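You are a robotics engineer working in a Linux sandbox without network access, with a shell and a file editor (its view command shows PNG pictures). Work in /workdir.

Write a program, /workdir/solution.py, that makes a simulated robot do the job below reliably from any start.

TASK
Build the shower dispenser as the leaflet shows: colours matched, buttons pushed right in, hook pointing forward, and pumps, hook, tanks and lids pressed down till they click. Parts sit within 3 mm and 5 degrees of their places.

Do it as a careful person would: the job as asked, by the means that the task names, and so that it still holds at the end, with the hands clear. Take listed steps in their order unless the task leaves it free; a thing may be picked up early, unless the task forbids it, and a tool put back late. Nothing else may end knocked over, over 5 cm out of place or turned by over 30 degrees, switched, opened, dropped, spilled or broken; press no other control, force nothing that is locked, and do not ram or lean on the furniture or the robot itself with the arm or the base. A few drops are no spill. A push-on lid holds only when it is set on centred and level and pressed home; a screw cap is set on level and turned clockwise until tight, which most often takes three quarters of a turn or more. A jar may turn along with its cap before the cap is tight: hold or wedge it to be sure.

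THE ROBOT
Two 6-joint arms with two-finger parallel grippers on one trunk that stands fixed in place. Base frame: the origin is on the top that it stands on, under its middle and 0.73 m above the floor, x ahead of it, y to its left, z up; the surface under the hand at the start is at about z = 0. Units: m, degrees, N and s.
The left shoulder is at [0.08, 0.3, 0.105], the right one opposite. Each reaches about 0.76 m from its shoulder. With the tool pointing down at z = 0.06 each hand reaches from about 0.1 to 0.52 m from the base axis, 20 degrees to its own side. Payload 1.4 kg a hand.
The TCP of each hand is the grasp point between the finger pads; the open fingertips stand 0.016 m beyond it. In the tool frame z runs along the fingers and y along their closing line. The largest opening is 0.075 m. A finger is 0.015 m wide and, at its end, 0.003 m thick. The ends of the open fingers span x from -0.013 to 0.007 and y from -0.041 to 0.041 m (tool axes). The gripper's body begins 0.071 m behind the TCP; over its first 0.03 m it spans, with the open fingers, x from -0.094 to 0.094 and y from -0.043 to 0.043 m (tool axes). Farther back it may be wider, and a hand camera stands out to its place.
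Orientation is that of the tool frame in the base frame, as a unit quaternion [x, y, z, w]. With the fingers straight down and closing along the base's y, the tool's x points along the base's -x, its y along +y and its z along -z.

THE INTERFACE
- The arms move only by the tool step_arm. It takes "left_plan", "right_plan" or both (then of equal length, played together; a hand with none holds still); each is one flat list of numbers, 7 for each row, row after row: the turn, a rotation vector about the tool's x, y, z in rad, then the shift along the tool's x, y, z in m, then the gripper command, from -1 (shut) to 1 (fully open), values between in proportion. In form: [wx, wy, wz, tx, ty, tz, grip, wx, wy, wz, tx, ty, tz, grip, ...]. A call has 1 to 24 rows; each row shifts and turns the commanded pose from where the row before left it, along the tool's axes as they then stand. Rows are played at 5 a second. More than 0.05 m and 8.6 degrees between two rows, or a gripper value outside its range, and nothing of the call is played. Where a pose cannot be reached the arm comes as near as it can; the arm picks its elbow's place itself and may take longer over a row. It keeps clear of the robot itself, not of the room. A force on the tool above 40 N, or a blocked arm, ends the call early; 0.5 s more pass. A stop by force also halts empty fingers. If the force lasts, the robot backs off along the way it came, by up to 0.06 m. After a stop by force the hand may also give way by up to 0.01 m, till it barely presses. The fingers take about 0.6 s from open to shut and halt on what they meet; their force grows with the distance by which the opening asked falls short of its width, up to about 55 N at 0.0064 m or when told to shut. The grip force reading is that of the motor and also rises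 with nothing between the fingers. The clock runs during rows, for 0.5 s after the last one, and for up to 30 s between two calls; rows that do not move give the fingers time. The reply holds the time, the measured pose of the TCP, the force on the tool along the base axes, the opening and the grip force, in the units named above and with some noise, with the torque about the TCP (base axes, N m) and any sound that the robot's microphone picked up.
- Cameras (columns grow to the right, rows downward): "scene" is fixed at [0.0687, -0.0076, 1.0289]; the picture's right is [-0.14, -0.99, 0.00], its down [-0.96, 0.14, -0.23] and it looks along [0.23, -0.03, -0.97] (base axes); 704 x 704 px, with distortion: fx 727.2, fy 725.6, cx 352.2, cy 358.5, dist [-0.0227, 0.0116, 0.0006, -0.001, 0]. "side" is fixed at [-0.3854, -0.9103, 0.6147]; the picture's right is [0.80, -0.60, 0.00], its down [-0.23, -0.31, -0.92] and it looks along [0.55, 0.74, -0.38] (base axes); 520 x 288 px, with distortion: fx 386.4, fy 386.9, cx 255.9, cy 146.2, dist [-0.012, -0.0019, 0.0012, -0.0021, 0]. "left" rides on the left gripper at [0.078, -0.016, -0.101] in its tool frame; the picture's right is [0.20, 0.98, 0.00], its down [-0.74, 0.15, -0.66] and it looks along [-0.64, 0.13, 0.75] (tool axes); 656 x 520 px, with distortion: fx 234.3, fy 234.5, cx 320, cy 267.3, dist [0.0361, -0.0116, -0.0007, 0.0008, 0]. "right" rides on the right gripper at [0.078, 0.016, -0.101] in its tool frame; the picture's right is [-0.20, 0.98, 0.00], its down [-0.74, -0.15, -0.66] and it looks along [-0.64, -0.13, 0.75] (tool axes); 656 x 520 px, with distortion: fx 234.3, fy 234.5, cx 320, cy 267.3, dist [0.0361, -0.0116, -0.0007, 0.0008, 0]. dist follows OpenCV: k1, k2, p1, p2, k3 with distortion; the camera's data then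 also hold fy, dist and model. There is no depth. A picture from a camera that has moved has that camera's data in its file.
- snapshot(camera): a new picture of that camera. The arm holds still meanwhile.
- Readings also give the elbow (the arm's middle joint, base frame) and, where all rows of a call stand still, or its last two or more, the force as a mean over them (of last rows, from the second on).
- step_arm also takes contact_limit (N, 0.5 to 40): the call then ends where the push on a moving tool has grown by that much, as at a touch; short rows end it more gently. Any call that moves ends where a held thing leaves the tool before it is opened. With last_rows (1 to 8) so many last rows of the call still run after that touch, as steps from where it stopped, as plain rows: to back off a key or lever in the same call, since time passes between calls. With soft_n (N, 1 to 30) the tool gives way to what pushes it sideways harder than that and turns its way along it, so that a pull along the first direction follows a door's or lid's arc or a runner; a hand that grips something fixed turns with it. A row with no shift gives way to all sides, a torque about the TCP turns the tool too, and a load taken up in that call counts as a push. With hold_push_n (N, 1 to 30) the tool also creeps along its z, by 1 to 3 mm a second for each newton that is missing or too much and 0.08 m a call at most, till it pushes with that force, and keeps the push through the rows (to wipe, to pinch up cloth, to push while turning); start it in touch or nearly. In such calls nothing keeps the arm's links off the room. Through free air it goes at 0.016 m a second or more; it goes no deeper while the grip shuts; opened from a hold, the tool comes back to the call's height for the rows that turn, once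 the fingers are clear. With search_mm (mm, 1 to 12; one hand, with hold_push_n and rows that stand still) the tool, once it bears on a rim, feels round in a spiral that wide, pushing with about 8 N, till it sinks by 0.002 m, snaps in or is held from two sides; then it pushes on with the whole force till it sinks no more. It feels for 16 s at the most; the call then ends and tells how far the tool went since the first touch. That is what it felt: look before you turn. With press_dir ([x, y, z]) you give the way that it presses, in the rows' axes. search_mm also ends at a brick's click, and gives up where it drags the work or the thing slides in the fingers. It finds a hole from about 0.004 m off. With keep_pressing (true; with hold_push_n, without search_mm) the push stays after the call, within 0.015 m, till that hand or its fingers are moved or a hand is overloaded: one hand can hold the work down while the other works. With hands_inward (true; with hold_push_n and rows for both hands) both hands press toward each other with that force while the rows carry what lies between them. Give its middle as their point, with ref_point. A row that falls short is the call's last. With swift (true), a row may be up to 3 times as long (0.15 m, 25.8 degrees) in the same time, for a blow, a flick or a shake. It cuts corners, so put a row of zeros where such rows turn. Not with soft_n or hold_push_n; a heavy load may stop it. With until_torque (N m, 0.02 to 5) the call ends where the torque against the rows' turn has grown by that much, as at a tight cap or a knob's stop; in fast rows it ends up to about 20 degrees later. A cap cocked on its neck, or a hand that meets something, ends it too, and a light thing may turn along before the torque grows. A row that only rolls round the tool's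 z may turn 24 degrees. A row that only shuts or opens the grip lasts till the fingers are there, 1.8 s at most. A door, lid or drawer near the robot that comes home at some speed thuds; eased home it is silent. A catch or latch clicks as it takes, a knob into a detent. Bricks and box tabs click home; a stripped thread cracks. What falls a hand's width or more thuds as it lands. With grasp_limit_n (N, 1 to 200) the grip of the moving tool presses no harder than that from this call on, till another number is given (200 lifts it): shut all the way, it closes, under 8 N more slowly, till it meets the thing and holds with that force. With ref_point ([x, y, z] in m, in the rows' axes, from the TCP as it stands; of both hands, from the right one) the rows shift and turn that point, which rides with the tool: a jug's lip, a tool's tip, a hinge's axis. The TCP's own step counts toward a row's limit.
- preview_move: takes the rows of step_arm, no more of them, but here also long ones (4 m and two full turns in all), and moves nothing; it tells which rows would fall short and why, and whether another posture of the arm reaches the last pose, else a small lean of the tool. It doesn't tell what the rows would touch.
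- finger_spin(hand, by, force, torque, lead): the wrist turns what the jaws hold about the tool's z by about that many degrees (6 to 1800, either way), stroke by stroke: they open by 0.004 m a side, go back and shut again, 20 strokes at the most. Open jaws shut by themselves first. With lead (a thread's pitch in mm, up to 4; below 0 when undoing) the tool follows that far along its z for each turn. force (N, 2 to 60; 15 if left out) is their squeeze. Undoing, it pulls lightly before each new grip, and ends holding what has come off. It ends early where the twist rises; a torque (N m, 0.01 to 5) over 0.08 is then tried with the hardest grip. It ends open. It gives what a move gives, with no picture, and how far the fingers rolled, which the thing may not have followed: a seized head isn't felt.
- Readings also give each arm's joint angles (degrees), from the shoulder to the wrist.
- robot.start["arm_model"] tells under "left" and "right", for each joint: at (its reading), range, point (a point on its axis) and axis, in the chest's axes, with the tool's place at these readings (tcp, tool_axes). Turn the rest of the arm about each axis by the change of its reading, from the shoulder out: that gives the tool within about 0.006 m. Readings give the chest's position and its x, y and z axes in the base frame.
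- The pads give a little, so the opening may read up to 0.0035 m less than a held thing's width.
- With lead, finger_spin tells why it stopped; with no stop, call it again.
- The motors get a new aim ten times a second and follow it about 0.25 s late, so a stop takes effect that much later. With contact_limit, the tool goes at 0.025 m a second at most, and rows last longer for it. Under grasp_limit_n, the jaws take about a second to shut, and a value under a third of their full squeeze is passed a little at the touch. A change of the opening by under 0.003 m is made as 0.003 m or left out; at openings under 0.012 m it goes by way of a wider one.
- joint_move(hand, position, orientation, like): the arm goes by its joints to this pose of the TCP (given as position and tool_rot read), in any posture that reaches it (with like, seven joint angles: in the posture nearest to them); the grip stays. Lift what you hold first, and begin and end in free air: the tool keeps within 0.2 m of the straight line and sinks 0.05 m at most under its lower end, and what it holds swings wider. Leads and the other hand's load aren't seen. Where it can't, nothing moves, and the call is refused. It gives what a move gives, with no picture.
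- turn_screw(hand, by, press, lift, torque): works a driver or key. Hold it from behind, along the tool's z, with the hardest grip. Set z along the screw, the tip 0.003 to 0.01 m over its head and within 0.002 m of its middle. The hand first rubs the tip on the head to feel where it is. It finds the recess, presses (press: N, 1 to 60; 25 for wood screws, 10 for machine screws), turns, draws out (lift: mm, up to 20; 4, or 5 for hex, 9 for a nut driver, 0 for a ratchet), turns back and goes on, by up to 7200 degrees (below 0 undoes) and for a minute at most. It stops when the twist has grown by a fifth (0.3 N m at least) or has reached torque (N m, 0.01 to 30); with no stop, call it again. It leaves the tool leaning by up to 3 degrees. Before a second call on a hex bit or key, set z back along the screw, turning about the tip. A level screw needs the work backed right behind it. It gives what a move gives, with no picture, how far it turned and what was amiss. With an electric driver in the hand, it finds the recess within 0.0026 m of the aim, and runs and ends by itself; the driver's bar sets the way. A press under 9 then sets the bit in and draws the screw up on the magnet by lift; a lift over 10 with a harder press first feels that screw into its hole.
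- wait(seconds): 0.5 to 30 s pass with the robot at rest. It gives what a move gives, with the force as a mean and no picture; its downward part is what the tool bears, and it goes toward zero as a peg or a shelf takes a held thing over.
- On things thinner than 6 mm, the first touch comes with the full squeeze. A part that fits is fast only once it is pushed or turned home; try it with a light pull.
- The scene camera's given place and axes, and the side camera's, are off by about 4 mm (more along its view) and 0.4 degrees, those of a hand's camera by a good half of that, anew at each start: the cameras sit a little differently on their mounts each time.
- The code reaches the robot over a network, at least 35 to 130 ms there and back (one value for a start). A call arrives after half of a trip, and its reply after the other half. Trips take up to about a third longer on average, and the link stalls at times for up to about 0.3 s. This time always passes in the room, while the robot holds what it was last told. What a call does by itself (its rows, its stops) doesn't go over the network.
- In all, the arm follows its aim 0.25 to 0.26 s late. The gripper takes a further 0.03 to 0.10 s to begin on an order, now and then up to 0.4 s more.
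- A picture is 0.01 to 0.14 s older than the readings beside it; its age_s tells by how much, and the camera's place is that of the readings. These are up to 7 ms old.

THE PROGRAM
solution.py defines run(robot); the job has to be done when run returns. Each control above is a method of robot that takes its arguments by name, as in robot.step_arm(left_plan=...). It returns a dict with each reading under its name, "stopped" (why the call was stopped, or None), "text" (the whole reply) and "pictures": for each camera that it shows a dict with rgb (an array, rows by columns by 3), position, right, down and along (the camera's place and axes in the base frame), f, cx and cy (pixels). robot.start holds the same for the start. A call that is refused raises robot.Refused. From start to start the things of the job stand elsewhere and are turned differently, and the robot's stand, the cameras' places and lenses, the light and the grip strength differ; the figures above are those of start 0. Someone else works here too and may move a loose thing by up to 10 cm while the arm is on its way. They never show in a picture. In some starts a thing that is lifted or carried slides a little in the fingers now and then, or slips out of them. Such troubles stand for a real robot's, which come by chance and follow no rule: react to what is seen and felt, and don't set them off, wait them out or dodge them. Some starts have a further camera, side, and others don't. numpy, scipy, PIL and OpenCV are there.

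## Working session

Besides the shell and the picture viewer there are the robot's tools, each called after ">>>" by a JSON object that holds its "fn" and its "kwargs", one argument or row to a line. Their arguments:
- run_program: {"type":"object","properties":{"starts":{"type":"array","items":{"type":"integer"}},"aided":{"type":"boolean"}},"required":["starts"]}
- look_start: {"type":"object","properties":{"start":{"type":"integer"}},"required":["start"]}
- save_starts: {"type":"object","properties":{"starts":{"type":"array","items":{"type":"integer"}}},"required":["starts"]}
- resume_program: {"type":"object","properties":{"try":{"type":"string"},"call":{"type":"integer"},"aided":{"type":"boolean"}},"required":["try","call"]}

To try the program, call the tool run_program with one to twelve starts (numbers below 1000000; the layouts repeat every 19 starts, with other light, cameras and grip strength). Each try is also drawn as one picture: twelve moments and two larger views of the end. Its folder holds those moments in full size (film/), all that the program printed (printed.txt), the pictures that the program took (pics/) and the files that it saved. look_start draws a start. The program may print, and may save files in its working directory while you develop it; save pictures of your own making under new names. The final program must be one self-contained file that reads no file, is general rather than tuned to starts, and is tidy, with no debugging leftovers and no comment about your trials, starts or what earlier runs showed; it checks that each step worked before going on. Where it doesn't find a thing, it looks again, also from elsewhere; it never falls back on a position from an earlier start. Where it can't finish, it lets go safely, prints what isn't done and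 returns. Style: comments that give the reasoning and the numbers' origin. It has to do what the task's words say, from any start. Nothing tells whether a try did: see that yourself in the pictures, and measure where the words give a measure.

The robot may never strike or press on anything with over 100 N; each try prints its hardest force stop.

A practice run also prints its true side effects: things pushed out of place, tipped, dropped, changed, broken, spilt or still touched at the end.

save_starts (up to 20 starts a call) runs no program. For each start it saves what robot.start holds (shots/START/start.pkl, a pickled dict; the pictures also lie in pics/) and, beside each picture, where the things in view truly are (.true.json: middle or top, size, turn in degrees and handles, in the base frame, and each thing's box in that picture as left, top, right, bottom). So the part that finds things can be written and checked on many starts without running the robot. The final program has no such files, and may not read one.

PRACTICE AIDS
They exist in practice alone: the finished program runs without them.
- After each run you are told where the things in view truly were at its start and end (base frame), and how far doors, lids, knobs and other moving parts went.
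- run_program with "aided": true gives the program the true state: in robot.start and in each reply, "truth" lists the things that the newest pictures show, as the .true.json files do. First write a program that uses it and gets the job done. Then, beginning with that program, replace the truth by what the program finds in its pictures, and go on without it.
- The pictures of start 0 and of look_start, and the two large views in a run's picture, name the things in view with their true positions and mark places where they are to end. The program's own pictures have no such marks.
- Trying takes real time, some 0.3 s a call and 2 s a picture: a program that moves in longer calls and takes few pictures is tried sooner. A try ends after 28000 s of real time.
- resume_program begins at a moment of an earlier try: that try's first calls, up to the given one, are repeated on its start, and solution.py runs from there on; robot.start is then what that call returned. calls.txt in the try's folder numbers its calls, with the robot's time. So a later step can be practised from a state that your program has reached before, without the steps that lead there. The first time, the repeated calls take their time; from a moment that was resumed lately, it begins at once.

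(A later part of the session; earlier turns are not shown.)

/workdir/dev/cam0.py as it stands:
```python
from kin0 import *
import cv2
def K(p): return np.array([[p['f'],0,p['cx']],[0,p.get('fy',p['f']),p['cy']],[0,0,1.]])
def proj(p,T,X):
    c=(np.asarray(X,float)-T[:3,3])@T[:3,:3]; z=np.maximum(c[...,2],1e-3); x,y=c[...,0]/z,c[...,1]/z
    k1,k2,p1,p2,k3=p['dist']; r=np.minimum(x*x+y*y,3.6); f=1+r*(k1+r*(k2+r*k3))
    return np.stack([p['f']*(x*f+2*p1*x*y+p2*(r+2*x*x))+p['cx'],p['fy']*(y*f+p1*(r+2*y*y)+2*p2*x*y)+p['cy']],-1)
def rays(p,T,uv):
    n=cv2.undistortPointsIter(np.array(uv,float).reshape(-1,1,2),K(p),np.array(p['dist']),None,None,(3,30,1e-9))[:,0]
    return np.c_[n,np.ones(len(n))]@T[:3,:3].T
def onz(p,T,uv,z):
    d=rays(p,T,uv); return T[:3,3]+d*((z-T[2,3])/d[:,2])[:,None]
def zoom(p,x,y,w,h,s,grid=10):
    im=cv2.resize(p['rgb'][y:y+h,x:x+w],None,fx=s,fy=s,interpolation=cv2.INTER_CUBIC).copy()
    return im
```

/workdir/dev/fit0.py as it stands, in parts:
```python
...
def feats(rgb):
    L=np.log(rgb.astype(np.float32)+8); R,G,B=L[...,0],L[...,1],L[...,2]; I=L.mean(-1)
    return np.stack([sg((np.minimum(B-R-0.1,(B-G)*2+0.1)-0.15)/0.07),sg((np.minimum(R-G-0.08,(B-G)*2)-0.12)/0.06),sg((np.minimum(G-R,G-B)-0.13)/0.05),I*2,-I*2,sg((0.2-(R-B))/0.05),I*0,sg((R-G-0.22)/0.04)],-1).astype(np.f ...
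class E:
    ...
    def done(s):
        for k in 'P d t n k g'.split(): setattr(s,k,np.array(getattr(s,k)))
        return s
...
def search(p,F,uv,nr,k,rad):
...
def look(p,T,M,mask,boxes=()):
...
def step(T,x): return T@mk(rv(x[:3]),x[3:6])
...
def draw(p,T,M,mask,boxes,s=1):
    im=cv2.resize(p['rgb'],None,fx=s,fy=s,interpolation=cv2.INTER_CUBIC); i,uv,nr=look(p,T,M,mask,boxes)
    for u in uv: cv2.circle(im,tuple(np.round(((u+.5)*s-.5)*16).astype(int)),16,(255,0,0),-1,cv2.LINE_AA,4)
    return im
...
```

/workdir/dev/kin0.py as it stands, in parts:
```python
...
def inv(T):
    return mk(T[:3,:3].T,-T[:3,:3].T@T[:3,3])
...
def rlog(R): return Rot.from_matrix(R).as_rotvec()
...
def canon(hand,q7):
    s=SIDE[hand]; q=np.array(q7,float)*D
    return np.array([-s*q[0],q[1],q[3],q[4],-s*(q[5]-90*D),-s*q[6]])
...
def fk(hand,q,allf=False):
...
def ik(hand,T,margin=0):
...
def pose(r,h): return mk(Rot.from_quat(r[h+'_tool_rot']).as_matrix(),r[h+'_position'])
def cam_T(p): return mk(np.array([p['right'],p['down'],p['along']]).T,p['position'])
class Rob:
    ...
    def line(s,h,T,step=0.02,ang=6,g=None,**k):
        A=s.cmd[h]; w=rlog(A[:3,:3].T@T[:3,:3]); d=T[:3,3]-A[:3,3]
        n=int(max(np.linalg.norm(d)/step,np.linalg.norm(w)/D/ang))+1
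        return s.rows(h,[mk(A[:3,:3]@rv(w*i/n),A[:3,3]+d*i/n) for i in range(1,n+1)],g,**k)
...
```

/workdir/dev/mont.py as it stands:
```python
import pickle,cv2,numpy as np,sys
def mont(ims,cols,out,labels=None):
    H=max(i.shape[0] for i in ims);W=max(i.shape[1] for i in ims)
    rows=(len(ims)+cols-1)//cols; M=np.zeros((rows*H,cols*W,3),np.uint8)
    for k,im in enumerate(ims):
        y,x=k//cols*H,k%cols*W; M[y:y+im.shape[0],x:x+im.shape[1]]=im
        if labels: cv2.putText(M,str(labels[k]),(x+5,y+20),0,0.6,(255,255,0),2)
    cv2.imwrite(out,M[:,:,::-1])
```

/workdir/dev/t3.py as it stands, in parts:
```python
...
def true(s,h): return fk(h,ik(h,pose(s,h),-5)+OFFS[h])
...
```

View /workdir/v/a.png

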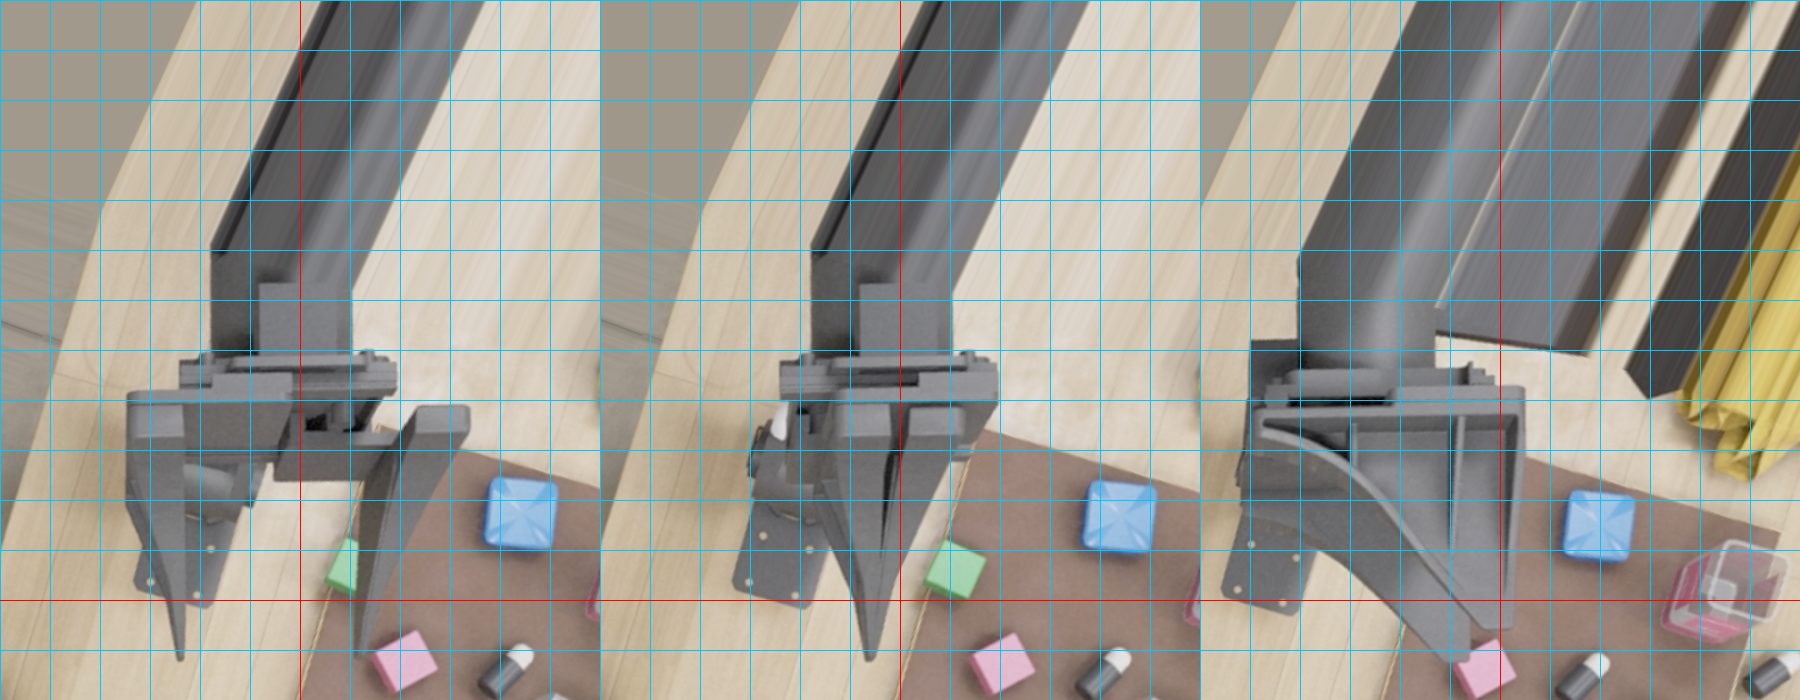

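View /workdir/v/b.png

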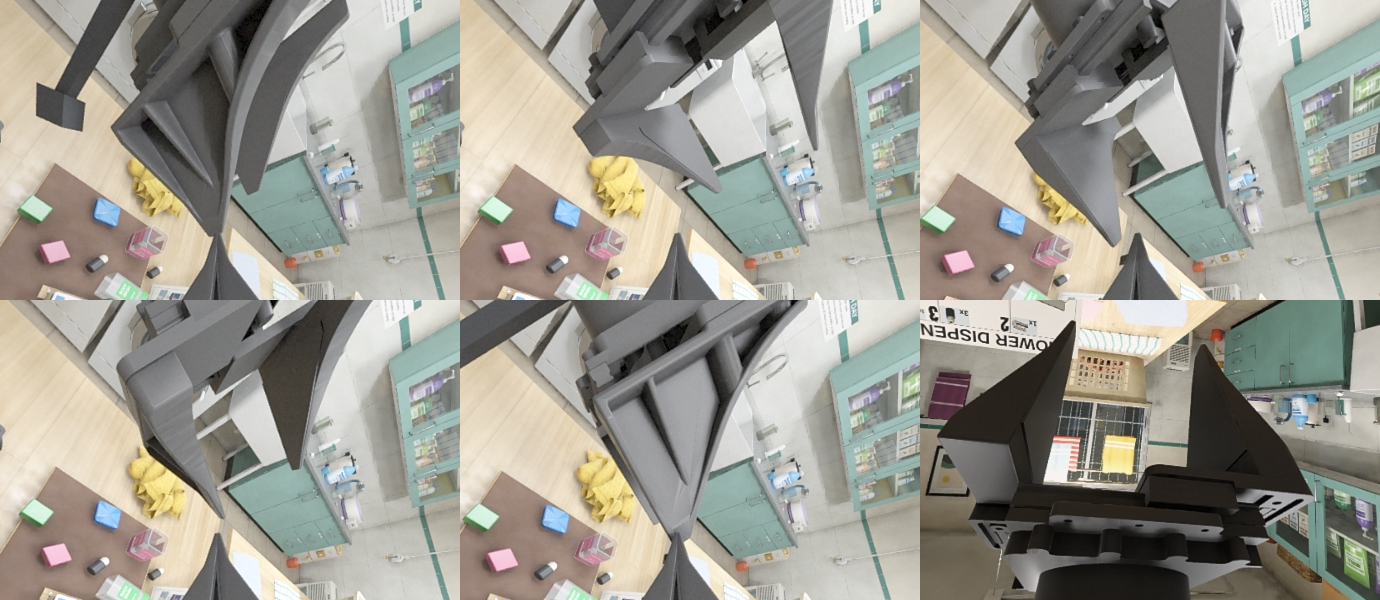

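```bash
cd /workdir/dev && cat > t4.py <<'EOF'
from fit0 import *
from mont import *
ims=[]
for i in range(8):
    d=pickle.load(open(f'../shots/{i}/start.pkl','rb')); p=d['pictures']['right']; H=pose(d,'right'); C=inv(H)@cam_T(p)
    print(i,p['rgb'].shape,p['f'],p['cx'],p['cy'],p['dist'],np.round(C[:3,3]*1000,1),d['right_finger_gap'])
    im=cv2.resize(p['rgb'][200:280,225:425],None,fx=3,fy=3,interpolation=cv2.INTER_CUBIC)
    for s in(1,-1):
      for x,y in((7,37.5),(7,41),(-13,37.5),(-13,41)):
        u=proj(p,C,np.array([x,s*y,16])/1000); cv2.circle(im,tuple(np.round((u-[225,200]+.5)*3).astype(int)),2,(255,0,0),-1)
    ims.append(im)
mont(ims,3,'../v/a.png')
P=pickle.load(open('../runs/004_start0/log.pkl','rb'))['pics']
print([(p['cam'],p['state'][p['cam']+'_finger_gap']) for p in P[:10]])
mont([(255*(cv2.resize(P[i]['pic']['rgb'][210:470,130:540],None,fx=2,fy=2,interpolation=cv2.INTER_CUBIC)/255.)**0.6).astype(np.uint8) for i in (1,5,7,9)],2,'../v/b.png')
EOF
python3 t4.py
```

```text
0 (520, 656, 3) 234.3 320.0 267.3 [ 0.0361 -0.0116 -0.0007  0.0008  0.    ] [  78.4   15.6 -100. ] 0.0751
1 (520, 656, 3) 234.3 320.0 267.3 [ 0.0361 -0.0116 -0.0007  0.0008  0.    ] [ 78.7  15.7 -99.8] 0.0749
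2 (520, 656, 3) 234.3 320.0 267.3 [ 0.0361 -0.0116 -0.0007  0.0008  0.    ] [  78.3   17.3 -100. ] 0.0751
3 (520, 656, 3) 234.3 320.0 267.3 [ 0.0361 -0.0116 -0.0007  0.0008  0.    ] [  78.    15.4 -100. ] 0.075
4 (520, 656, 3) 234.3 320.0 267.3 [ 0.0361 -0.0116 -0.0007  0.0008  0.    ] [ 78.7  16.8 -99.8] 0.0751
5 (520, 656, 3) 234.3 320.0 267.3 [ 0.0361 -0.0116 -0.0007  0.0008  0.    ] [  78.    16.9 -100.2] 0.075
6 (520, 656, 3) 234.3 320.0 267.3 [ 0.0361 -0.0116 -0.0007  0.0008  0.    ] [  78.1   16.9 -100.2] 0.0751
7 (520, 656, 3) 234.3 320.0 267.3 [ 0.0361 -0.0116 -0.0007  0.0008  0.    ] [ 78.4  17.  -99.9] 0.075
[('left', 0.0751), ('right', 0.0751), ('left', 0.056), ('right', 0.056), ('left', 0.038), ('right', 0.038), ('left', 0.0191), ('right', 0.0191), ('left', 0.0), ('right', 0.0)]
```

View /workdir/v/a.png

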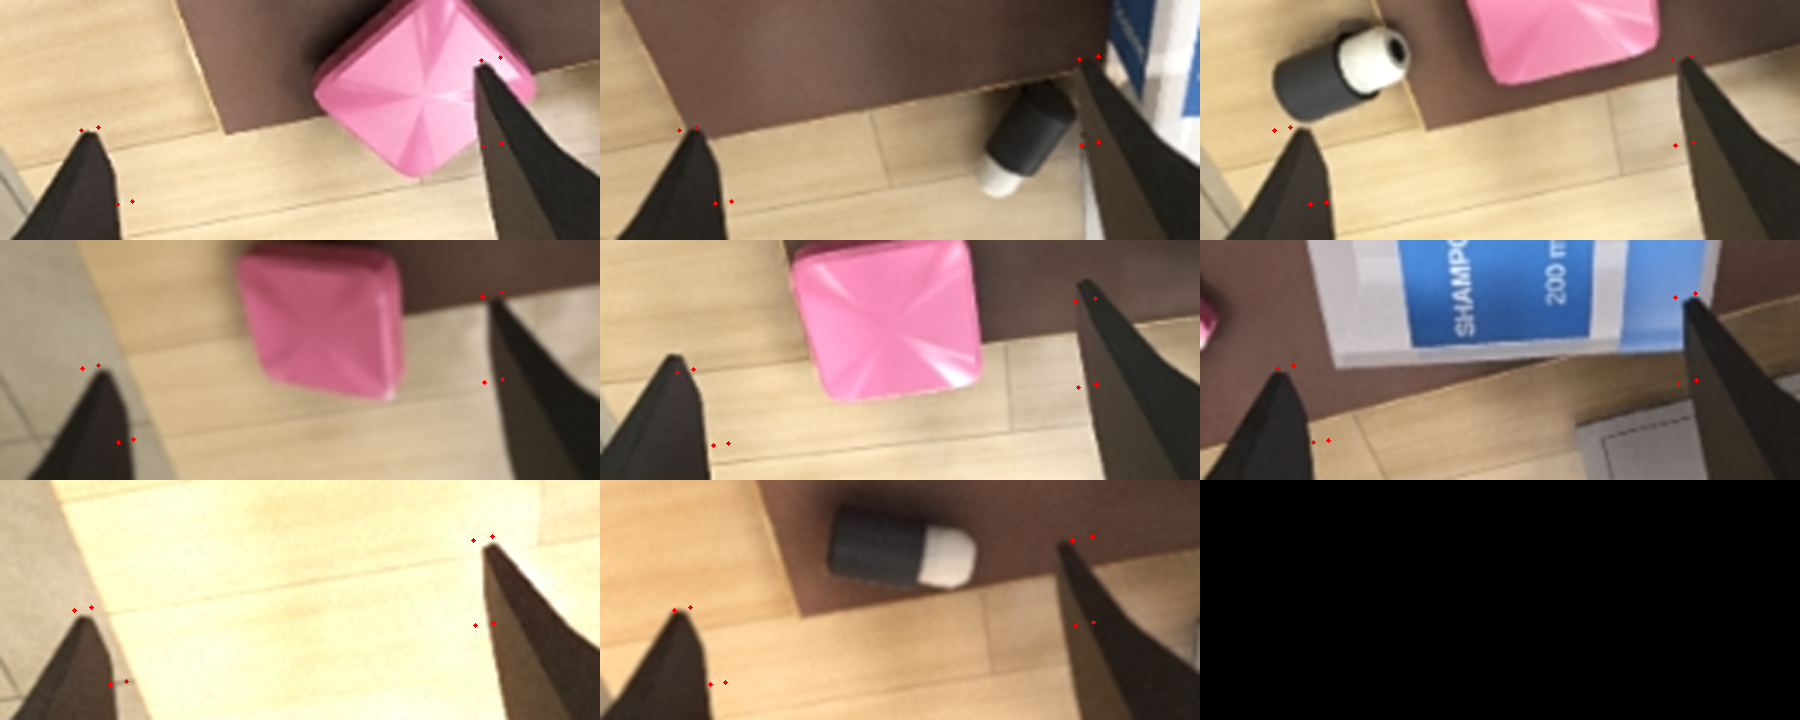

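View /workdir/v/b.png

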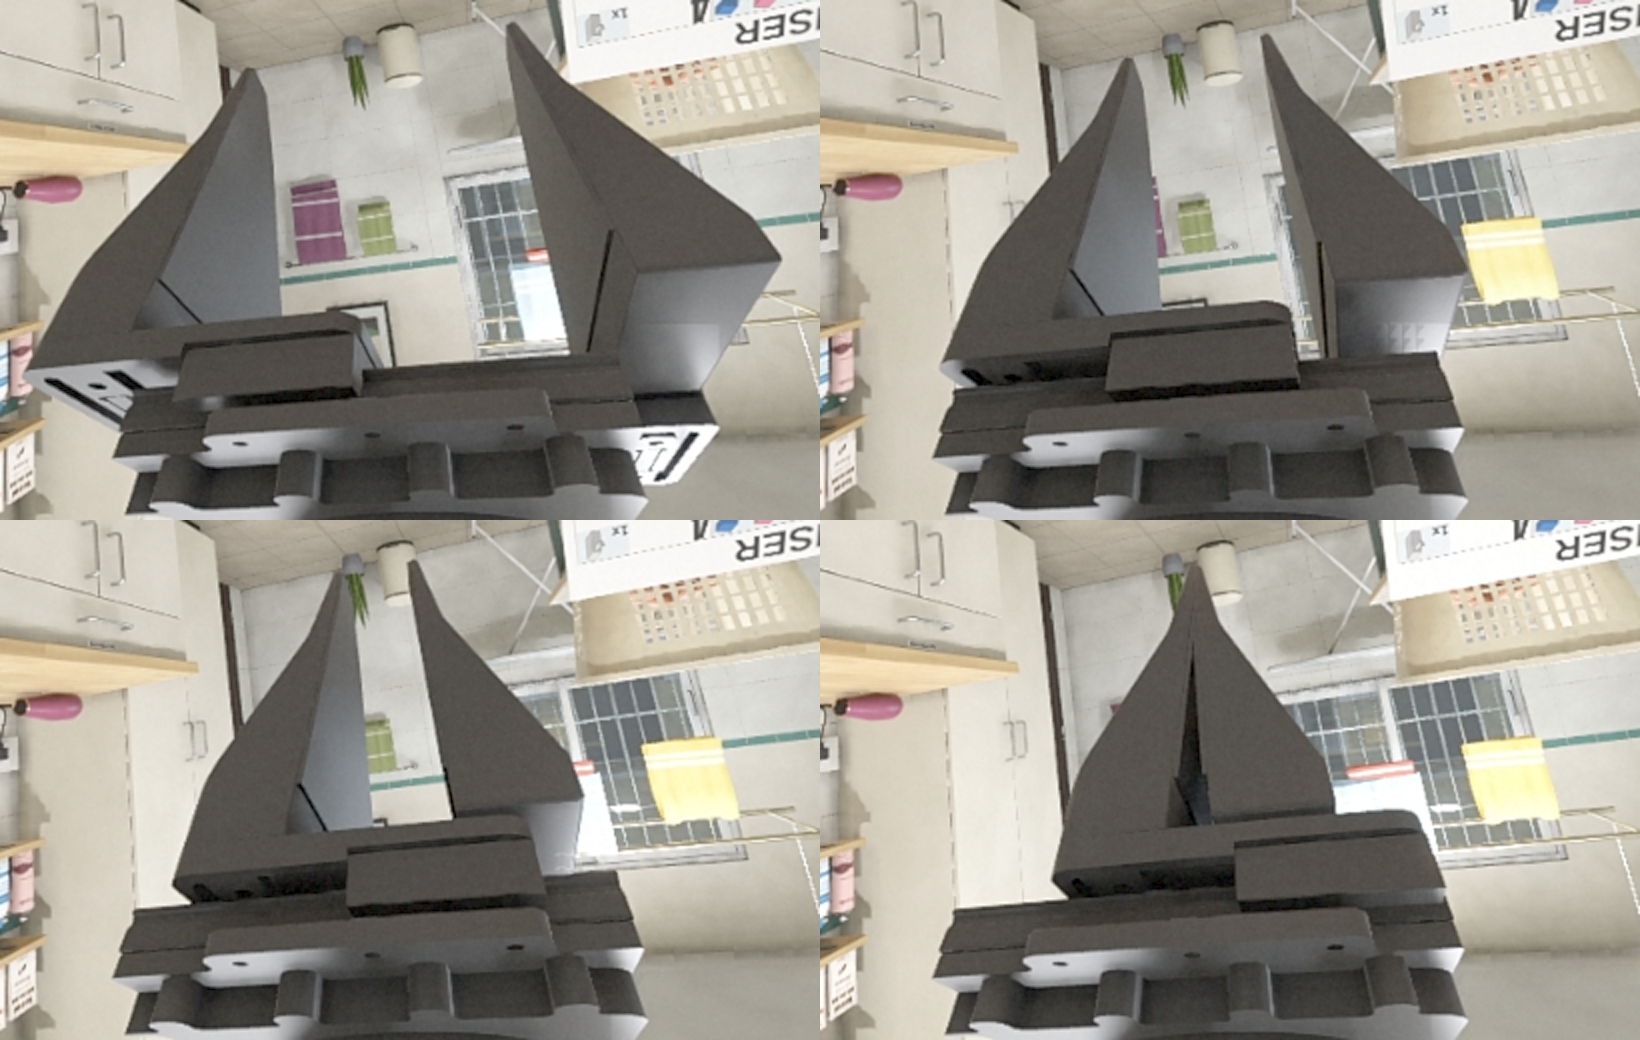

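```bash
cd /workdir/dev && cat > t5.py <<'EOF'
from fit0 import *
from mont import *
P=pickle.load(open('../runs/004_start0/log.pkl','rb'))['pics']
p=P[1]['pic']; C=inv(pose(P[1]['state'],'right'))@cam_T(p)
f=lambda u:(np.array(u)+.5)/2-.5+[130,210]
for n,s,a,b in[('tip',1,(512,23),(413,41)),('k1',1,(552,75),(440,97)),('k2',1,(752,215),(565,232)),('c',1,(781,260),(583,276)),('tip',-1,(250,68),(339,51)),('k1',-1,(222,115),(320,100)),('k2',-1,(80,272),(207,255)),('c',-1,(27,370),(173,362))]:
    r=least_squares(lambda x:np.r_[proj(p,C,(x+[0,s*37.55,0])/1000)-f(a),proj(p,C,(x+[0,s*9.55,0])/1000)-f(b)],np.zeros(3)); print(n,s,np.round(r.x,1),np.round(r.fun,1))
# joint fit
obs=[]
for i in range(19):
    d=pickle.load(open(f'../shots/{i}/start.pkl','rb'))
    for h in SIDE: obs.append((d['pictures'][h],inv(pose(d,h))@cam_T(d['pictures'][h]),d[h+'_finger_gap'],(i,h)))
for q in P[:10]: h=q['cam']; obs.append((q['pic'],inv(pose(q['state'],h))@cam_T(q['pic']),q['state'][h+'_finger_gap'],(0,h)))
keys=sorted({o[3] for o in obs})
b=dict(x0=5.5,x1=10,y0=2.5,y1=6.5,y2=27,zk=-8,zt=15.5,bx0=-8,by0=0,bx1=-40,by1=2)
def finger(b,gap):
    M=E(); xf=lambda z:b['x0']+(b['x1']-b['x0'])*(16-z)/80
    for s in(1,-1):
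        V=lambda x,y,z:np.array([x,s*(y+gap*500),z])/1000
        def seg(a,c,m,inside):
            n0=len(M.P); M.seg(a,c,[0.6,0,-0.8],'dark',m)
            for k in range(n0,len(M.P)): M.d[k]=np.array(inside,float)
        seg(V(xf(16),b['y0'],16),V(xf(b['zk']),b['y1'],b['zk']),8,[0,-s,0])
        seg(V(xf(b['zk']),b['y1'],b['zk']),V(xf(-55),b['y2'],-55),20,[0,-s,0])
        seg(V(xf(16),0,b['zt']),V(xf(16),b['y0'],b['zt']),2,[0,0,-1]); M.P[-2]=M.P[-2]*.6+M.P[-1]*.4;M.P[-1]=M.P[-2]*.4+M.P[-1]*.6
        if gap>0.035: seg(V(b['bx0'],b['by0'],16),V(b['bx1'],b['by1'],-25),16,[0,s,0])
    return M.done()
F=[feats(cv2.GaussianBlur(o[0]['rgb'],(0,0),0.7)).astype(np.float16) for o in obs]
X={k:np.zeros(6) for k in keys}; names=list(b)
for rad in(10,7,5,3,2,2):
    O=[]
    for o,f in zip(obs,F):
        M=finger(b,o[2]); T=step(o[1],X[o[3]]*1e-3); j,uv,nr=look(o[0],T,M,None); off,w=search(o[0],f.astype(np.float32),uv,nr,M.k[j],rad)
        J=np.array([finger({**b,k:b[k]+1},o[2]).P-M.P for k in names]); O.append((M.P[j],J[:,j],uv+off[:,None]*nr,nr,w))
    n=len(names); N=n+6*len(keys); dx=np.zeros(n)
    for it in range(6):
        A=np.zeros((N,N)); g=np.zeros(N); es=[]
        for o,(Pp,J,tg,nr,w) in zip(obs,O):
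            k=keys.index(o[3]); fn=lambda v:((proj(o[0],step(o[1],v[n:]*1e-3),Pp+np.tensordot(v[:n],J,1))-tg)*nr).sum(1)
            v=np.r_[dx,X[o[3]]]; e=fn(v); Jm=np.array([(fn(v+0.01*u)-e)/0.01 for u in np.eye(n+6)]).T; W=w/(1+(e/max(rad/5,.3))**2)/0.09; ix=np.r_[:n,n+6*k:n+6*k+6]
            A[np.ix_(ix,ix)]+=Jm.T@(W[:,None]*Jm); g[ix]+=Jm.T@(W*e); es+=list(abs(e))
        pr=np.r_[np.full(n,1/3.**2),np.tile([1/4.**2]*3+[1/2.**2]*3,len(keys))]; cur=np.r_[dx,np.concatenate([X[k] for k in keys])]
        d=-np.linalg.solve(A+np.diag(pr),g+pr*cur); dx+=d[:n]
        for i,k in enumerate(keys): X[k]+=d[n+6*i:][:6]
    for k,v in zip(names,dx): b[k]+=v
    print(rad,np.median(es),{k:round(float(v),1) for k,v in b.items()})
A=np.array([X[k] for k in keys]); print(A.mean(0),A.std(0)); print(X[0,'left'],X[0,'right'])
mont([draw(obs[i][0],step(obs[i][1],X[obs[i][3]]*1e-3),finger(b,obs[i][2]),None,(),2)[400:780,250:1070] for i in (0,5,41,44)],2,'../v/a.png')
EOF
python3 t5.py
```

```text
tip 1 [ 5.4  0.4 16. ] [ 0.   0.1 -0.  -0.1]
k1 1 [ 1.7  5.6 -5.8] [ 0.2  1.  -0.2 -1.1]
k2 1 [  7.4  22.5 -54. ] [-0.1 -0.7  0.1  0.8]
c 1 [  5.1  23.4 -60.6] [-0.1 -0.6  0.1  0.6]
tip -1 [ 5.4 -2.6 17.1] [-0.1 -0.4  0.1  0.4]
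k1 -1 [ 3.8 -7.  -2.3] [ 0.   0.2 -0.  -0.2]
k2 -1 [  3.7 -26.1 -47.1] [-0.  -0.2  0.   0.2]
c -1 [  1.7 -27.7 -65.8] [ 0.2  1.8 -0.2 -1.7]
10 0.23297289733367454 {'x0': 6.7, 'x1': 7.6, 'y0': 2.1, 'y1': 6.8, 'y2': 24.8, 'zk': -11.3, 'zt': 14.5, 'bx0': -5.1, 'by0': -0.6, 'bx1': -39.6, 'by1': 0.9}
7 0.1650622635442969 {'x0': 6.7, 'x1': 7.0, 'y0': 2.1, 'y1': 6.9, 'y2': 24.6, 'zk': -11.9, 'zt': 14.8, 'bx0': -4.1, 'by0': -0.6, 'bx1': -40.5, 'by1': 1.2}
5 0.15202021691229817 {'x0': 6.4, 'x1': 6.8, 'y0': 2.2, 'y1': 7.0, 'y2': 24.8, 'zk': -11.6, 'zt': 15.1, 'bx0': -4.3, 'by0': -0.6, 'bx1': -41.1, 'by1': 1.3}
3 0.13371396763890037 {'x0': 6.0, 'x1': 6.3, 'y0': 2.6, 'y1': 7.3, 'y2': 25.4, 'zk': -11.2, 'zt': 15.7, 'bx0': -4.9, 'by0': -0.4, 'bx1': -42.0, 'by1': 1.5}
2 0.11961066515477607 {'x0': 5.7, 'x1': 6.0, 'y0': 2.8, 'y1': 7.5, 'y2': 25.7, 'zk': -11.0, 'zt': 16.0, 'bx0': -5.3, 'by0': -0.4, 'bx1': -42.5, 'by1': 1.7}
2 0.12085482356285365 {'x0': 5.7, 'x1': 5.9, 'y0': 2.8, 'y1': 7.5, 'y2': 25.8, 'zk': -10.9, 'zt': 16.1, 'bx0': -5.3, 'by0': -0.4, 'bx1': -42.7, 'by1': 1.7}
[ 0.06655785  1.1613728   0.23032134  0.40112914 -0.0018275   0.07944048] [2.17525787 1.89236657 2.7737517  1.70685199 1.4248354  3.1452949 ]
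[-0.14057598 -0.47692667 -3.01323877  0.03020586  0.05485011 -3.02173707] [-3.78436543  3.15218277 -4.50904949  0.86149558 -0.14123691 -1.41541977]
```

View /workdir/v/a.png

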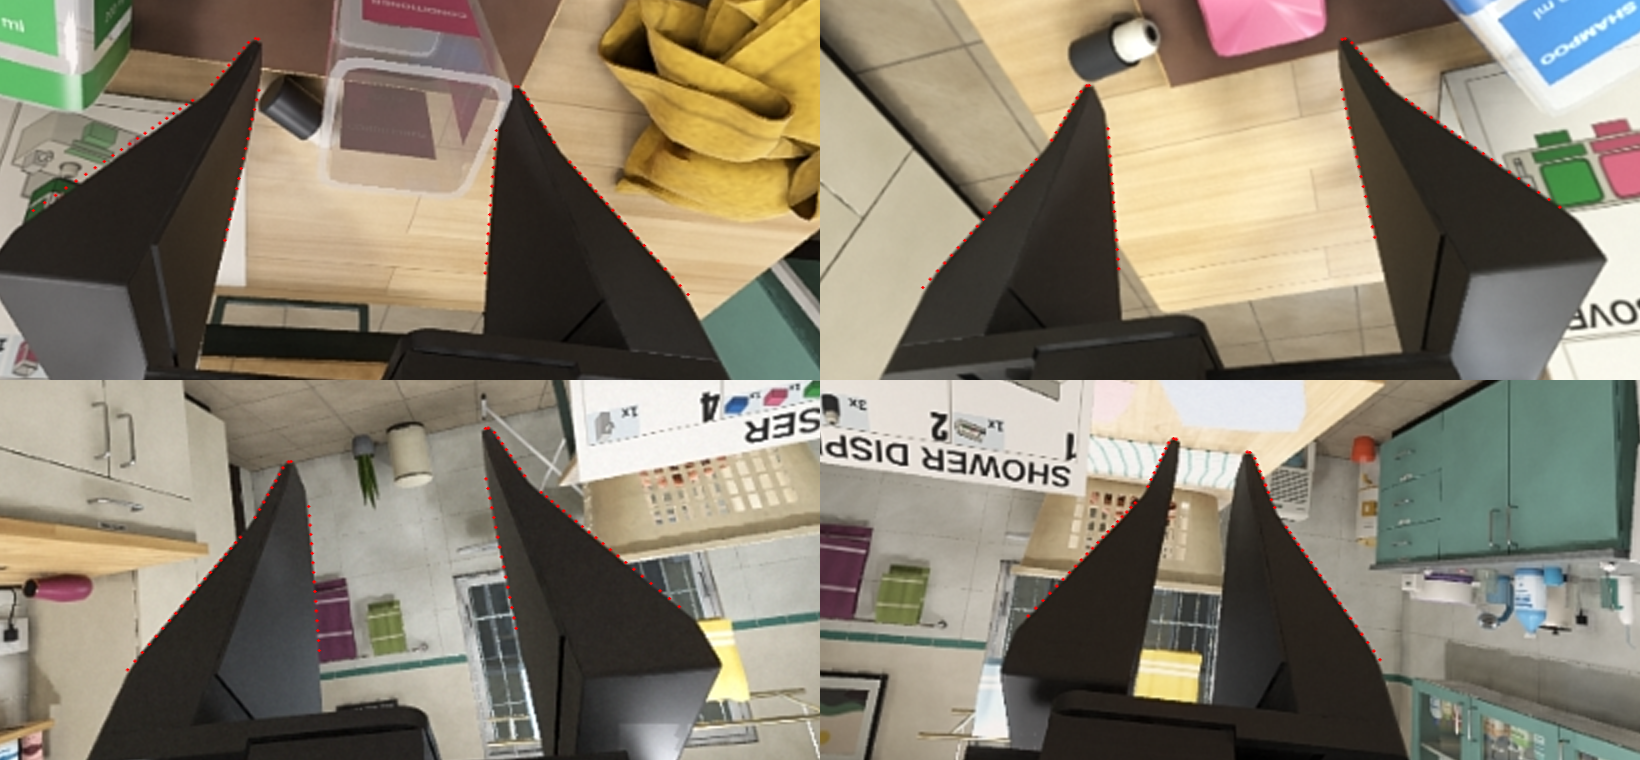

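```bash
cd /workdir/dev && python3 - <<'EOF'
s=open('t5.py').read()
s=s[:s.index("for n,s,a,b in")]+s[s.index("# joint fit"):]
s=s.replace("b=dict(x0=5.5,x1=10,y0=2.5,y1=6.5,y2=27,zk=-8,zt=15.5,bx0=-8,by0=0,bx1=-40,by1=2)","b0=dict(x0=5.7,x1=6,y0=2.8,y1=7.3,y2=21.5,zk=-11,zt=16,bx0=-6,by0=-0.3,bx1=-42,by1=1.5); b={k+n:v for n in 'nf' for k,v in b0.items()}")
s=s.replace("def finger(b,gap):\n    M=E(); xf=lambda z:b['x0']+(b['x1']-b['x0'])*(16-z)/80\n    for s in(1,-1):","def finger(bb,gap,h):\n    M=E(); xf=lambda z:b['x0']+(b['x1']-b['x0'])*(16-z)/80\n    for s in(1,-1):\n        b={k[:-1]:v for k,v in bb.items() if k[-1]==('n' if s==-SIDE[h] else 'f')}")
s=s.replace("V(xf(-55),b['y2'],-55)","V(xf(-45),b['y2'],-45)").replace("finger(b,o[2])","finger(b,o[2],o[3][1])").replace("b[k]+1},o[2])","b[k]+1},o[2],o[3][1])").replace("finger(b,obs[i][2])","finger(b,obs[i][2],obs[i][3][1])")
s=s.replace("print(rad,np.median(es),{","print(rad,np.median(es),np.percentile(es,90),{").replace("(10,7,5,3,2,2)","(10,7,6,5,4,3,2,2)")
s+="\nprint(np.round([np.median(abs(e)) for e in np.array_split(np.array(es),48)],2))\npickle.dump(X,open('mounts.pkl','wb'))"
open('t5b.py','w').write(s)
EOF
python3 t5b.py | tail -9
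```

```text
3 0.11596026252798453 0.4590192920040759 {'x0n': 5.5, 'x1n': 6.9, 'y0n': 3.2, 'y1n': 7.8, 'y2n': 21.4, 'zkn': -11.3, 'ztn': 16.4, 'bx0n': -6.0, 'by0n': -0.0, 'bx1n': -42.0, 'by1n': 1.9, 'x0f': 6.1, 'x1f': 6.1, 'y0f': 2.2, 'y1f': 7.0, 'y2f': 21.2, 'zkf': -11.1, 'ztf': 15.6, 'bx0f': -5.1, 'by0f': -0.7, 'bx1f': -39.0, 'by1f': 0.2}
2 0.11094829643630724 0.4401749642492209 {'x0n': 5.1, 'x1n': 6.5, 'y0n': 3.4, 'y1n': 7.9, 'y2n': 21.7, 'zkn': -10.8, 'ztn': 17.1, 'bx0n': -6.1, 'by0n': -0.0, 'bx1n': -41.9, 'by1n': 1.9, 'x0f': 5.8, 'x1f': 6.0, 'y0f': 2.4, 'y1f': 7.1, 'y2f': 21.3, 'zkf': -10.9, 'ztf': 15.9, 'bx0f': -5.0, 'by0f': -0.8, 'bx1f': -39.4, 'by1f': 0.4}
2 0.10721166345624614 0.4310539141999592 {'x0n': 5.1, 'x1n': 6.3, 'y0n': 3.5, 'y1n': 8.0, 'y2n': 21.9, 'zkn': -10.7, 'ztn': 17.0, 'bx0n': -6.1, 'by0n': 0.0, 'bx1n': -42.1, 'by1n': 1.9, 'x0f': 5.8, 'x1f': 5.8, 'y0f': 2.4, 'y1f': 7.1, 'y2f': 21.5, 'zkf': -10.8, 'ztf': 15.9, 'bx0f': -5.1, 'by0f': -0.7, 'bx1f': -39.6, 'by1f': 0.4}
[ 0.07746693  1.05590942  0.20520229  0.41346464 -0.048934    0.03477641] [2.24687011 1.80722442 2.70603942 1.711949   1.42091624 3.12697413]
[ 0.00524391 -0.8879969  -3.56278955 -0.23858668 -0.0300057  -2.94303555] [-2.15895359  2.58617878 -3.48073083  1.27279158 -0.05583135 -1.35368376]
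[0.38 0.26 0.09 0.1  0.1  0.1  0.12 0.1  0.12 0.08 0.09 0.08 0.09 0.12
 0.1  0.1  0.11 0.08 0.08 0.1  0.08 0.12 0.07 0.09 0.1  0.08 0.11 0.1
 0.08 0.13 0.08 0.11 0.07 0.08 0.11 0.11 0.09 0.07 0.08 0.1  0.15 0.1
 0.21 0.17 0.12 0.19 0.18 0.9 ]
```

```bash
cd /workdir/dev && python3 -c "
from cam0 import *
from mont import *
d=pickle.load(open('../shots/0/start.pkl','rb')); P=pickle.load(open('../runs/004_start0/log.pkl','rb'))['pics']
Q=pickle.load(open('../runs/003_start0/log.pkl','rb'))['pics']
for p,s in((d['pictures']['left'],d),(P[0]['pic'],P[0]['state']),(Q[23]['pic'],Q[23]['state'])): print(np.round((inv(pose(s,'left'))@cam_T(p))[:3],4))
a=d['pictures']['left']['rgb'].mean(-1);b=P[0]['pic']['rgb'].mean(-1);c=Q[23]['pic']['rgb'].mean(-1)
mont([cv2.resize(np.dstack([a,b,c]).astype(np.uint8)[200:420,100:520],None,fx=2,fy=2)],1,'../v/a.png')
"
```

```text
[[ 0.2056 -0.7381 -0.6426  0.0772]
 [ 0.9786  0.1562  0.1338 -0.015 ]
 [ 0.0016 -0.6563  0.7545 -0.1001]]
[[ 0.2048 -0.7379 -0.6431  0.0776]
 [ 0.9788  0.1535  0.1355 -0.0155]
 [-0.0012 -0.6573  0.7536 -0.0994]]
[[ 0.2049 -0.739  -0.6417  0.0795]
 [ 0.9787  0.1537  0.1356 -0.0165]
 [-0.0015 -0.6558  0.7549 -0.1009]]
```

View /workdir/v/a.png

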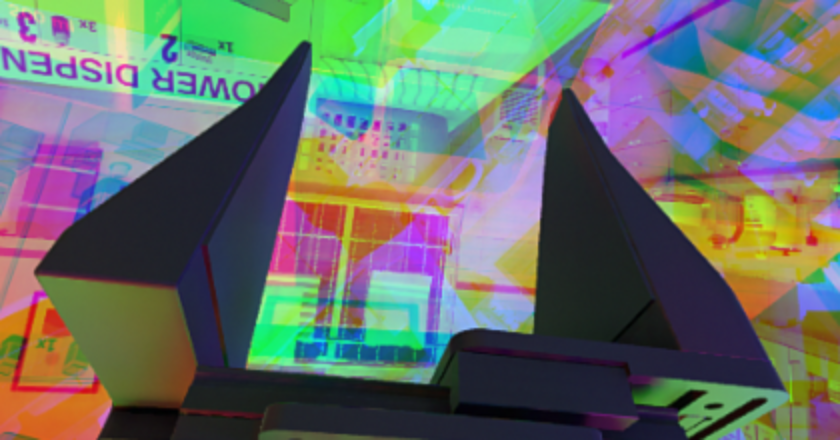

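```bash
cd /workdir/dev && python3 -c "
from cam0 import *
np.set_printoptions(suppress=True,linewidth=150)
P=pickle.load(open('../runs/003_start0/log.pkl','rb'))['pics']+pickle.load(open('../runs/004_start0/log.pkl','rb'))['pics']
for h in ['right']:
  S=[p for p in P if p['cam']==h]
  C0=inv(pose(S[-1]['state'],h))@cam_T(S[-1]['pic'])
  for p in S:
    H=pose(p['state'],h); G=cam_T(p['pic']); C=inv(H)@G; q=canon(h,p['state'][h+'_joint angles']); 
    print(np.round(C[:3,3]*1000,1),np.round(rlog(C[:3,:3]@C0[:3,:3].T)/D,2),np.round((inv(fk(h,q))@H)[:3,3]*1000,1),np.round((ik(h,p['cmd'][h],-5)-q)/D,2), np.round(q/D))
"
```

```text
[  78.9   14.9 -100.1] [-0.08 -0.13 -0.11] [-0.2 -0.1 -0. ] [-0.17  0.84  0.48 -0.17  0.08  0.03] [48. 20. 75. 59. 14. 39.]
[  77.7   15.3 -100.2] [ 0.04 -0.11 -0.11] [ 0.5 -0.1 -0.2] [ 0.26  0.25  0.3   0.   -0.24  0.38] [ 32.  -7. 114.  42.  11.  66.]
[  78.5   15.  -100.2] [-0.02 -0.15 -0.12] [-0.  -0.  -0.1] [ 0.01  0.33  0.92 -0.24 -0.47  0.08] [50. 33. 54. 75. 10. 48.]
[ 78.5  15.2 -99.8] [ 0.07 -0.15 -0.23] [-0.2 -0.1 -0.1] [ 0.02  0.51  0.66 -0.29  0.19  0.39] [ 56.   4. 100.  78.  16.  68.]
[  79.2   16.8 -100.7] [ 0.05 -0.28 -0.06] [-0.  -0.   0.6] [ 0.01  0.65  1.04 -0.25  0.21  0.23] [81. 32. 78. 69. 57.  4.]
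[  79.    15.5 -101.2] [-0.12 -0.13 -0.08] [-0.  -0.2  0. ] [-0.38 -0.05  1.13 -0.05 -0.29 -0.09] [ 17.  -1. 115.  30. -46. -19.]
[  78.6   17.1 -100.6] [-0.06 -0.13 -0.08] [-0.  -0.1 -0.2] [ 0.12  0.38  0.3   0.04  0.16 -0.05] [ 32.  13.  86.  64. -39. -89.]
[  77.4   16.  -100.2] [ 0.15 -0.21 -0.15] [-0.3 -0.1  0.3] [0.25 0.23 0.37 0.11 0.35 0.46] [  4. -11. 119.  76. -11.  82.]
[ 78.4  15.4 -99.8] [-0.09 -0.2  -0.06] [0.5 0.2 0.2] [-0.02  0.44  0.45  0.04  0.01  0.28] [ 48.  -9. 119.  80.  37.  81.]
[  78.8   17.3 -100.2] [-0.02 -0.2  -0.1 ] [-0.2  0.   0. ] [ 0.06  0.45  0.38 -0.73 -0.55 -0.02] [  44.  -13.  119.   74.  -21. -106.]
[  78.8   15.5 -100.2] [ 0.04 -0.16 -0.17] [ 0.  -0.2  0.1] [ 0.01  0.33  0.95 -0.83  0.24  0.22] [  9.  -8. 116.  62.  -2.  -6.]
[ 78.6  15.3 -99.9] [ 0.05 -0.18 -0.07] [-0.1  0.6  0.1] [ 0.47  0.72  0.54 -0.62  0.28  0.38] [ 12. -35. 139.  39.  18.  21.]
[ 78.3  15.7 -99.7] [-0.09 -0.2  -0.19] [ 0.1 -0.2 -0.2] [ 0.11 -0.56  0.86 -0.    0.07 -0.23] [ 25. -15. 125.  67.  45.  82.]
[  79.2   17.  -100.7] [-0.06 -0.11 -0.11] [ 0.1 -0.2  0.4] [-0.27  0.4   0.53 -0.11 -0.28 -0.36] [  -1.  -10.  119.   80.  -31. -108.]
[  79.    16.9 -100.1] [-0.   -0.19 -0.06] [-0.1 -0.  -0.2] [ 0.47  0.14  0.68 -0.39  0.4   0.46] [ 14.   1. 107.  76. -15. -99.]
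[  78.8   16.2 -100. ] [ 0.12 -0.16 -0.28] [-0.4 -0.2 -0.1] [-0.13  0.08  0.55 -0.23  0.51  0.25] [  1.  13.  94.  63.  -5. -14.]
[  78.4   15.3 -100.4] [-0.07 -0.15 -0.1 ] [-0.2  0.  -0.2] [ 0.43 -0.08  0.97  0.24  0.31  0.45] [ -1. -20. 133.  19.   5.  14.]
[  79.5   17.4 -100.6] [-0.09 -0.18 -0.02] [ 0.  -0.5 -0.2] [ 0.08  0.7  -0.45  0.75 -0.41 -0.31] [  3.   2. 113.  56. -51. -91.]
[ 77.8  15.3 -99.4] [ 0.03 -0.23 -0.2 ] [-0.1  0.1 -0.2] [0.3  0.47 0.32 0.14 0.18 0.23] [25. 17. 89. 74. 20. 98.]
[ 77.5  15.4 -99.8] [ 0.07 -0.09 -0.14] [ 0.   0.3 -0.1] [-0.07  0.64 -0.57  0.13 -0.51 -0.21] [ 7. 19. 87. 74.  5. 56.]
[  78.8   15.1 -100.1] [-0.07 -0.21 -0.13] [-0.   0.2 -0.3] [-0.2 -0.1 -0.6  0.6 -0.7 -0.4] [  0. -10.  76.  74.   1.   0.]
[  78.8   15.1 -100.1] [-0.06 -0.22 -0.14] [-0.1  0.2 -0.4] [-0.2 -0.1 -0.6  0.6 -0.7 -0.4] [  0. -10.  76.  74.   1.   0.]
[  78.9   15.1 -100.2] [-0.07 -0.22 -0.14] [-0.1  0.2 -0.4] [-0.2 -0.1 -0.6  0.6 -0.7 -0.4] [  0. -10.  76.  74.   1.   0.]
[  78.9   15.2 -100. ] [-0.07 -0.24 -0.14] [-0.1  0.1 -0.5] [-0.2 -0.1 -0.6  0.6 -0.7 -0.4] [  0. -10.  76.  74.   1.   0.]
[  78.6   15.2 -100.2] [-0.04 -0.15 -0.19] [0.4 0.1 0.3] [ 0.  -0.1 -0.2 -0.6  0.3 -0.2] [  0. -10.  75.  76.  -0.   0.]
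[  78.7   15.2 -100.5] [-0.01 -0.15 -0.21] [-0.3  0.1  0.2] [ 0.  -0.  -0.3 -0.6  0.2 -0.2] [  0. -10.  75.  76.  -0.   0.]
[  78.8   15.4 -100.1] [ 0.01 -0.21 -0.21] [ 0.1 -0.  -0. ] [ 0.  -0.  -0.3 -0.4  0.2 -0.2] [  0. -10.  75.  75.  -0.   0.]
[  78.8   15.5 -100. ] [ 0.01 -0.19 -0.19] [ 0.2 -0.4 -0.1] [ 0.  -0.  -0.3 -0.4  0.3 -0.2] [  0. -10.  75.  75.  -0.   0.]
[  78.8   15.4 -100.1] [-0.09 -0.2  -0.14] [ 0.2 -0.5 -0.1] [ 0.  -0.  -0.3 -0.4  0.3 -0.2] [  0. -10.  75.  75.  -0.   0.]
[  78.3   15.1 -101.6] [ 0.06  0.02 -0.1 ] [ 0.4  0.4 -0.2] [ 0.37 -0.05 -0.08 -1.1  -0.62  0.59] [ 48.   3.  57.  52. -28. 100.]
[  77.7   15.8 -101.5] [ 0.11  0.02 -0.01] [-0.2  0.  -0.4] [ 0.17 -0.05  0.02 -1.   -0.52  0.59] [ 48.   3.  57.  52. -28. 100.]
[  78.3   15.  -101.3] [ 0.07 -0.07 -0.11] [0.1 0.3 0.2] [ 0.37  0.05  1.42  0.8  -0.52 -0.21] [ 48.   3.  55.  51. -28. 100.]
[  77.8   14.8 -101.1] [ 0.06 -0.09 -0.13] [-0.2 -0.2  0.3] [ 0.27 -0.65  1.42 -1.7  -0.52 -0.11] [ 48.   4.  55.  53. -28. 100.]
[  77.9   15.4 -101.4] [-0.  0.  0.] [ 0.6  0.2 -0.6] [ 0.37 -0.35  1.32  0.4  -0.52 -0.11] [ 48.   3.  55.  51. -28. 100.]
```

```bash
cd /workdir/dev
cat > t6.py <<'EOF'
from fit0 import *
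from mont import *
import json
im=np.full((800,800,3),255,np.uint8)
def put(rgb,m=0):
    L=np.log(rgb+8.); u,v=L[0]-L[1],L[2]-L[1]; cv2.circle(im,(int(400+u*250),int(400-v*250)),3,tuple(int(x) for x in rgb),-1)
    if m: cv2.circle(im,(int(400+u*250),int(400-v*250)),4,(0,0,0),1)
hand=[]
for i in range(19):
    d=pickle.load(open(f'../shots/{i}/start.pkl','rb'))
    for c in('scene','left','right'):
        p=d['pictures'][c]; g=cv2.GaussianBlur(p['rgb'],(0,0),1)
        for t in json.load(open(f'../shots/{i}/pics/000_{c}.true.json'))['things']:
            if 'shirt' in t['name'] or 'leaf' in t['name']: continue
            x0,y0,x1,y1=t['box']; x0,y0=max(x0,0),max(y0,0);x1=min(x1,g.shape[1]-1);y1=min(y1,g.shape[0]-1)
            for k in range(12 if c=='scene' else 25): put(g[np.random.randint(y0,y1+1),np.random.randint(x0,x1+1)].astype(float))
        if c=='scene':
            b=[t for t in json.load(open(f'../shots/{i}/pics/000_{c}.true.json'))['things'] if t['name']=='dispenser body'][0]['centre']
            u=proj(p,cam_T(p),np.array([[b[0]-0.008,b[1]+0.045,0.062],[b[0]-0.09,b[1],0.012],[b[0]-0.03,b[1]+0.013,0.062]])).astype(int); print(i,*g[u[:,1],u[:,0]],np.mean(p['rgb']).round())
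    hand+= [cv2.resize(d['pictures']['left']['rgb'][:300],None,fx=.6,fy=.6,interpolation=cv2.INTER_AREA)]
for k in np.arange(-1.5,1.6,0.25):
    cv2.line(im,(int(400+k*250),0),(int(400+k*250),800),(0,0,0) if abs(k)<.01 else (200,200,200),1);cv2.line(im,(0,int(400+k*250)),(800,int(400+k*250)),(0,0,0) if abs(k)<.01 else (200,200,200),1)
mont([im],1,'../v/a.png'); mont(hand,5,'../v/b.png',list(range(19)))
EOF
python3 t6.py
```

```text
0 [210 208 210] [104  80  69] [211 157 186] 131.0Traceback (most recent call last):
  File "/workdir/dev/t6.py", line 15, in <module>
    x0,y0,x1,y1=t['box']; x0,y0=max(x0,0),max(y0,0);x1=min(x1,g.shape[1]-1);y1=min(y1,g.shape[0]-1)
                ~^^^^^^^
KeyError: 'box'
```

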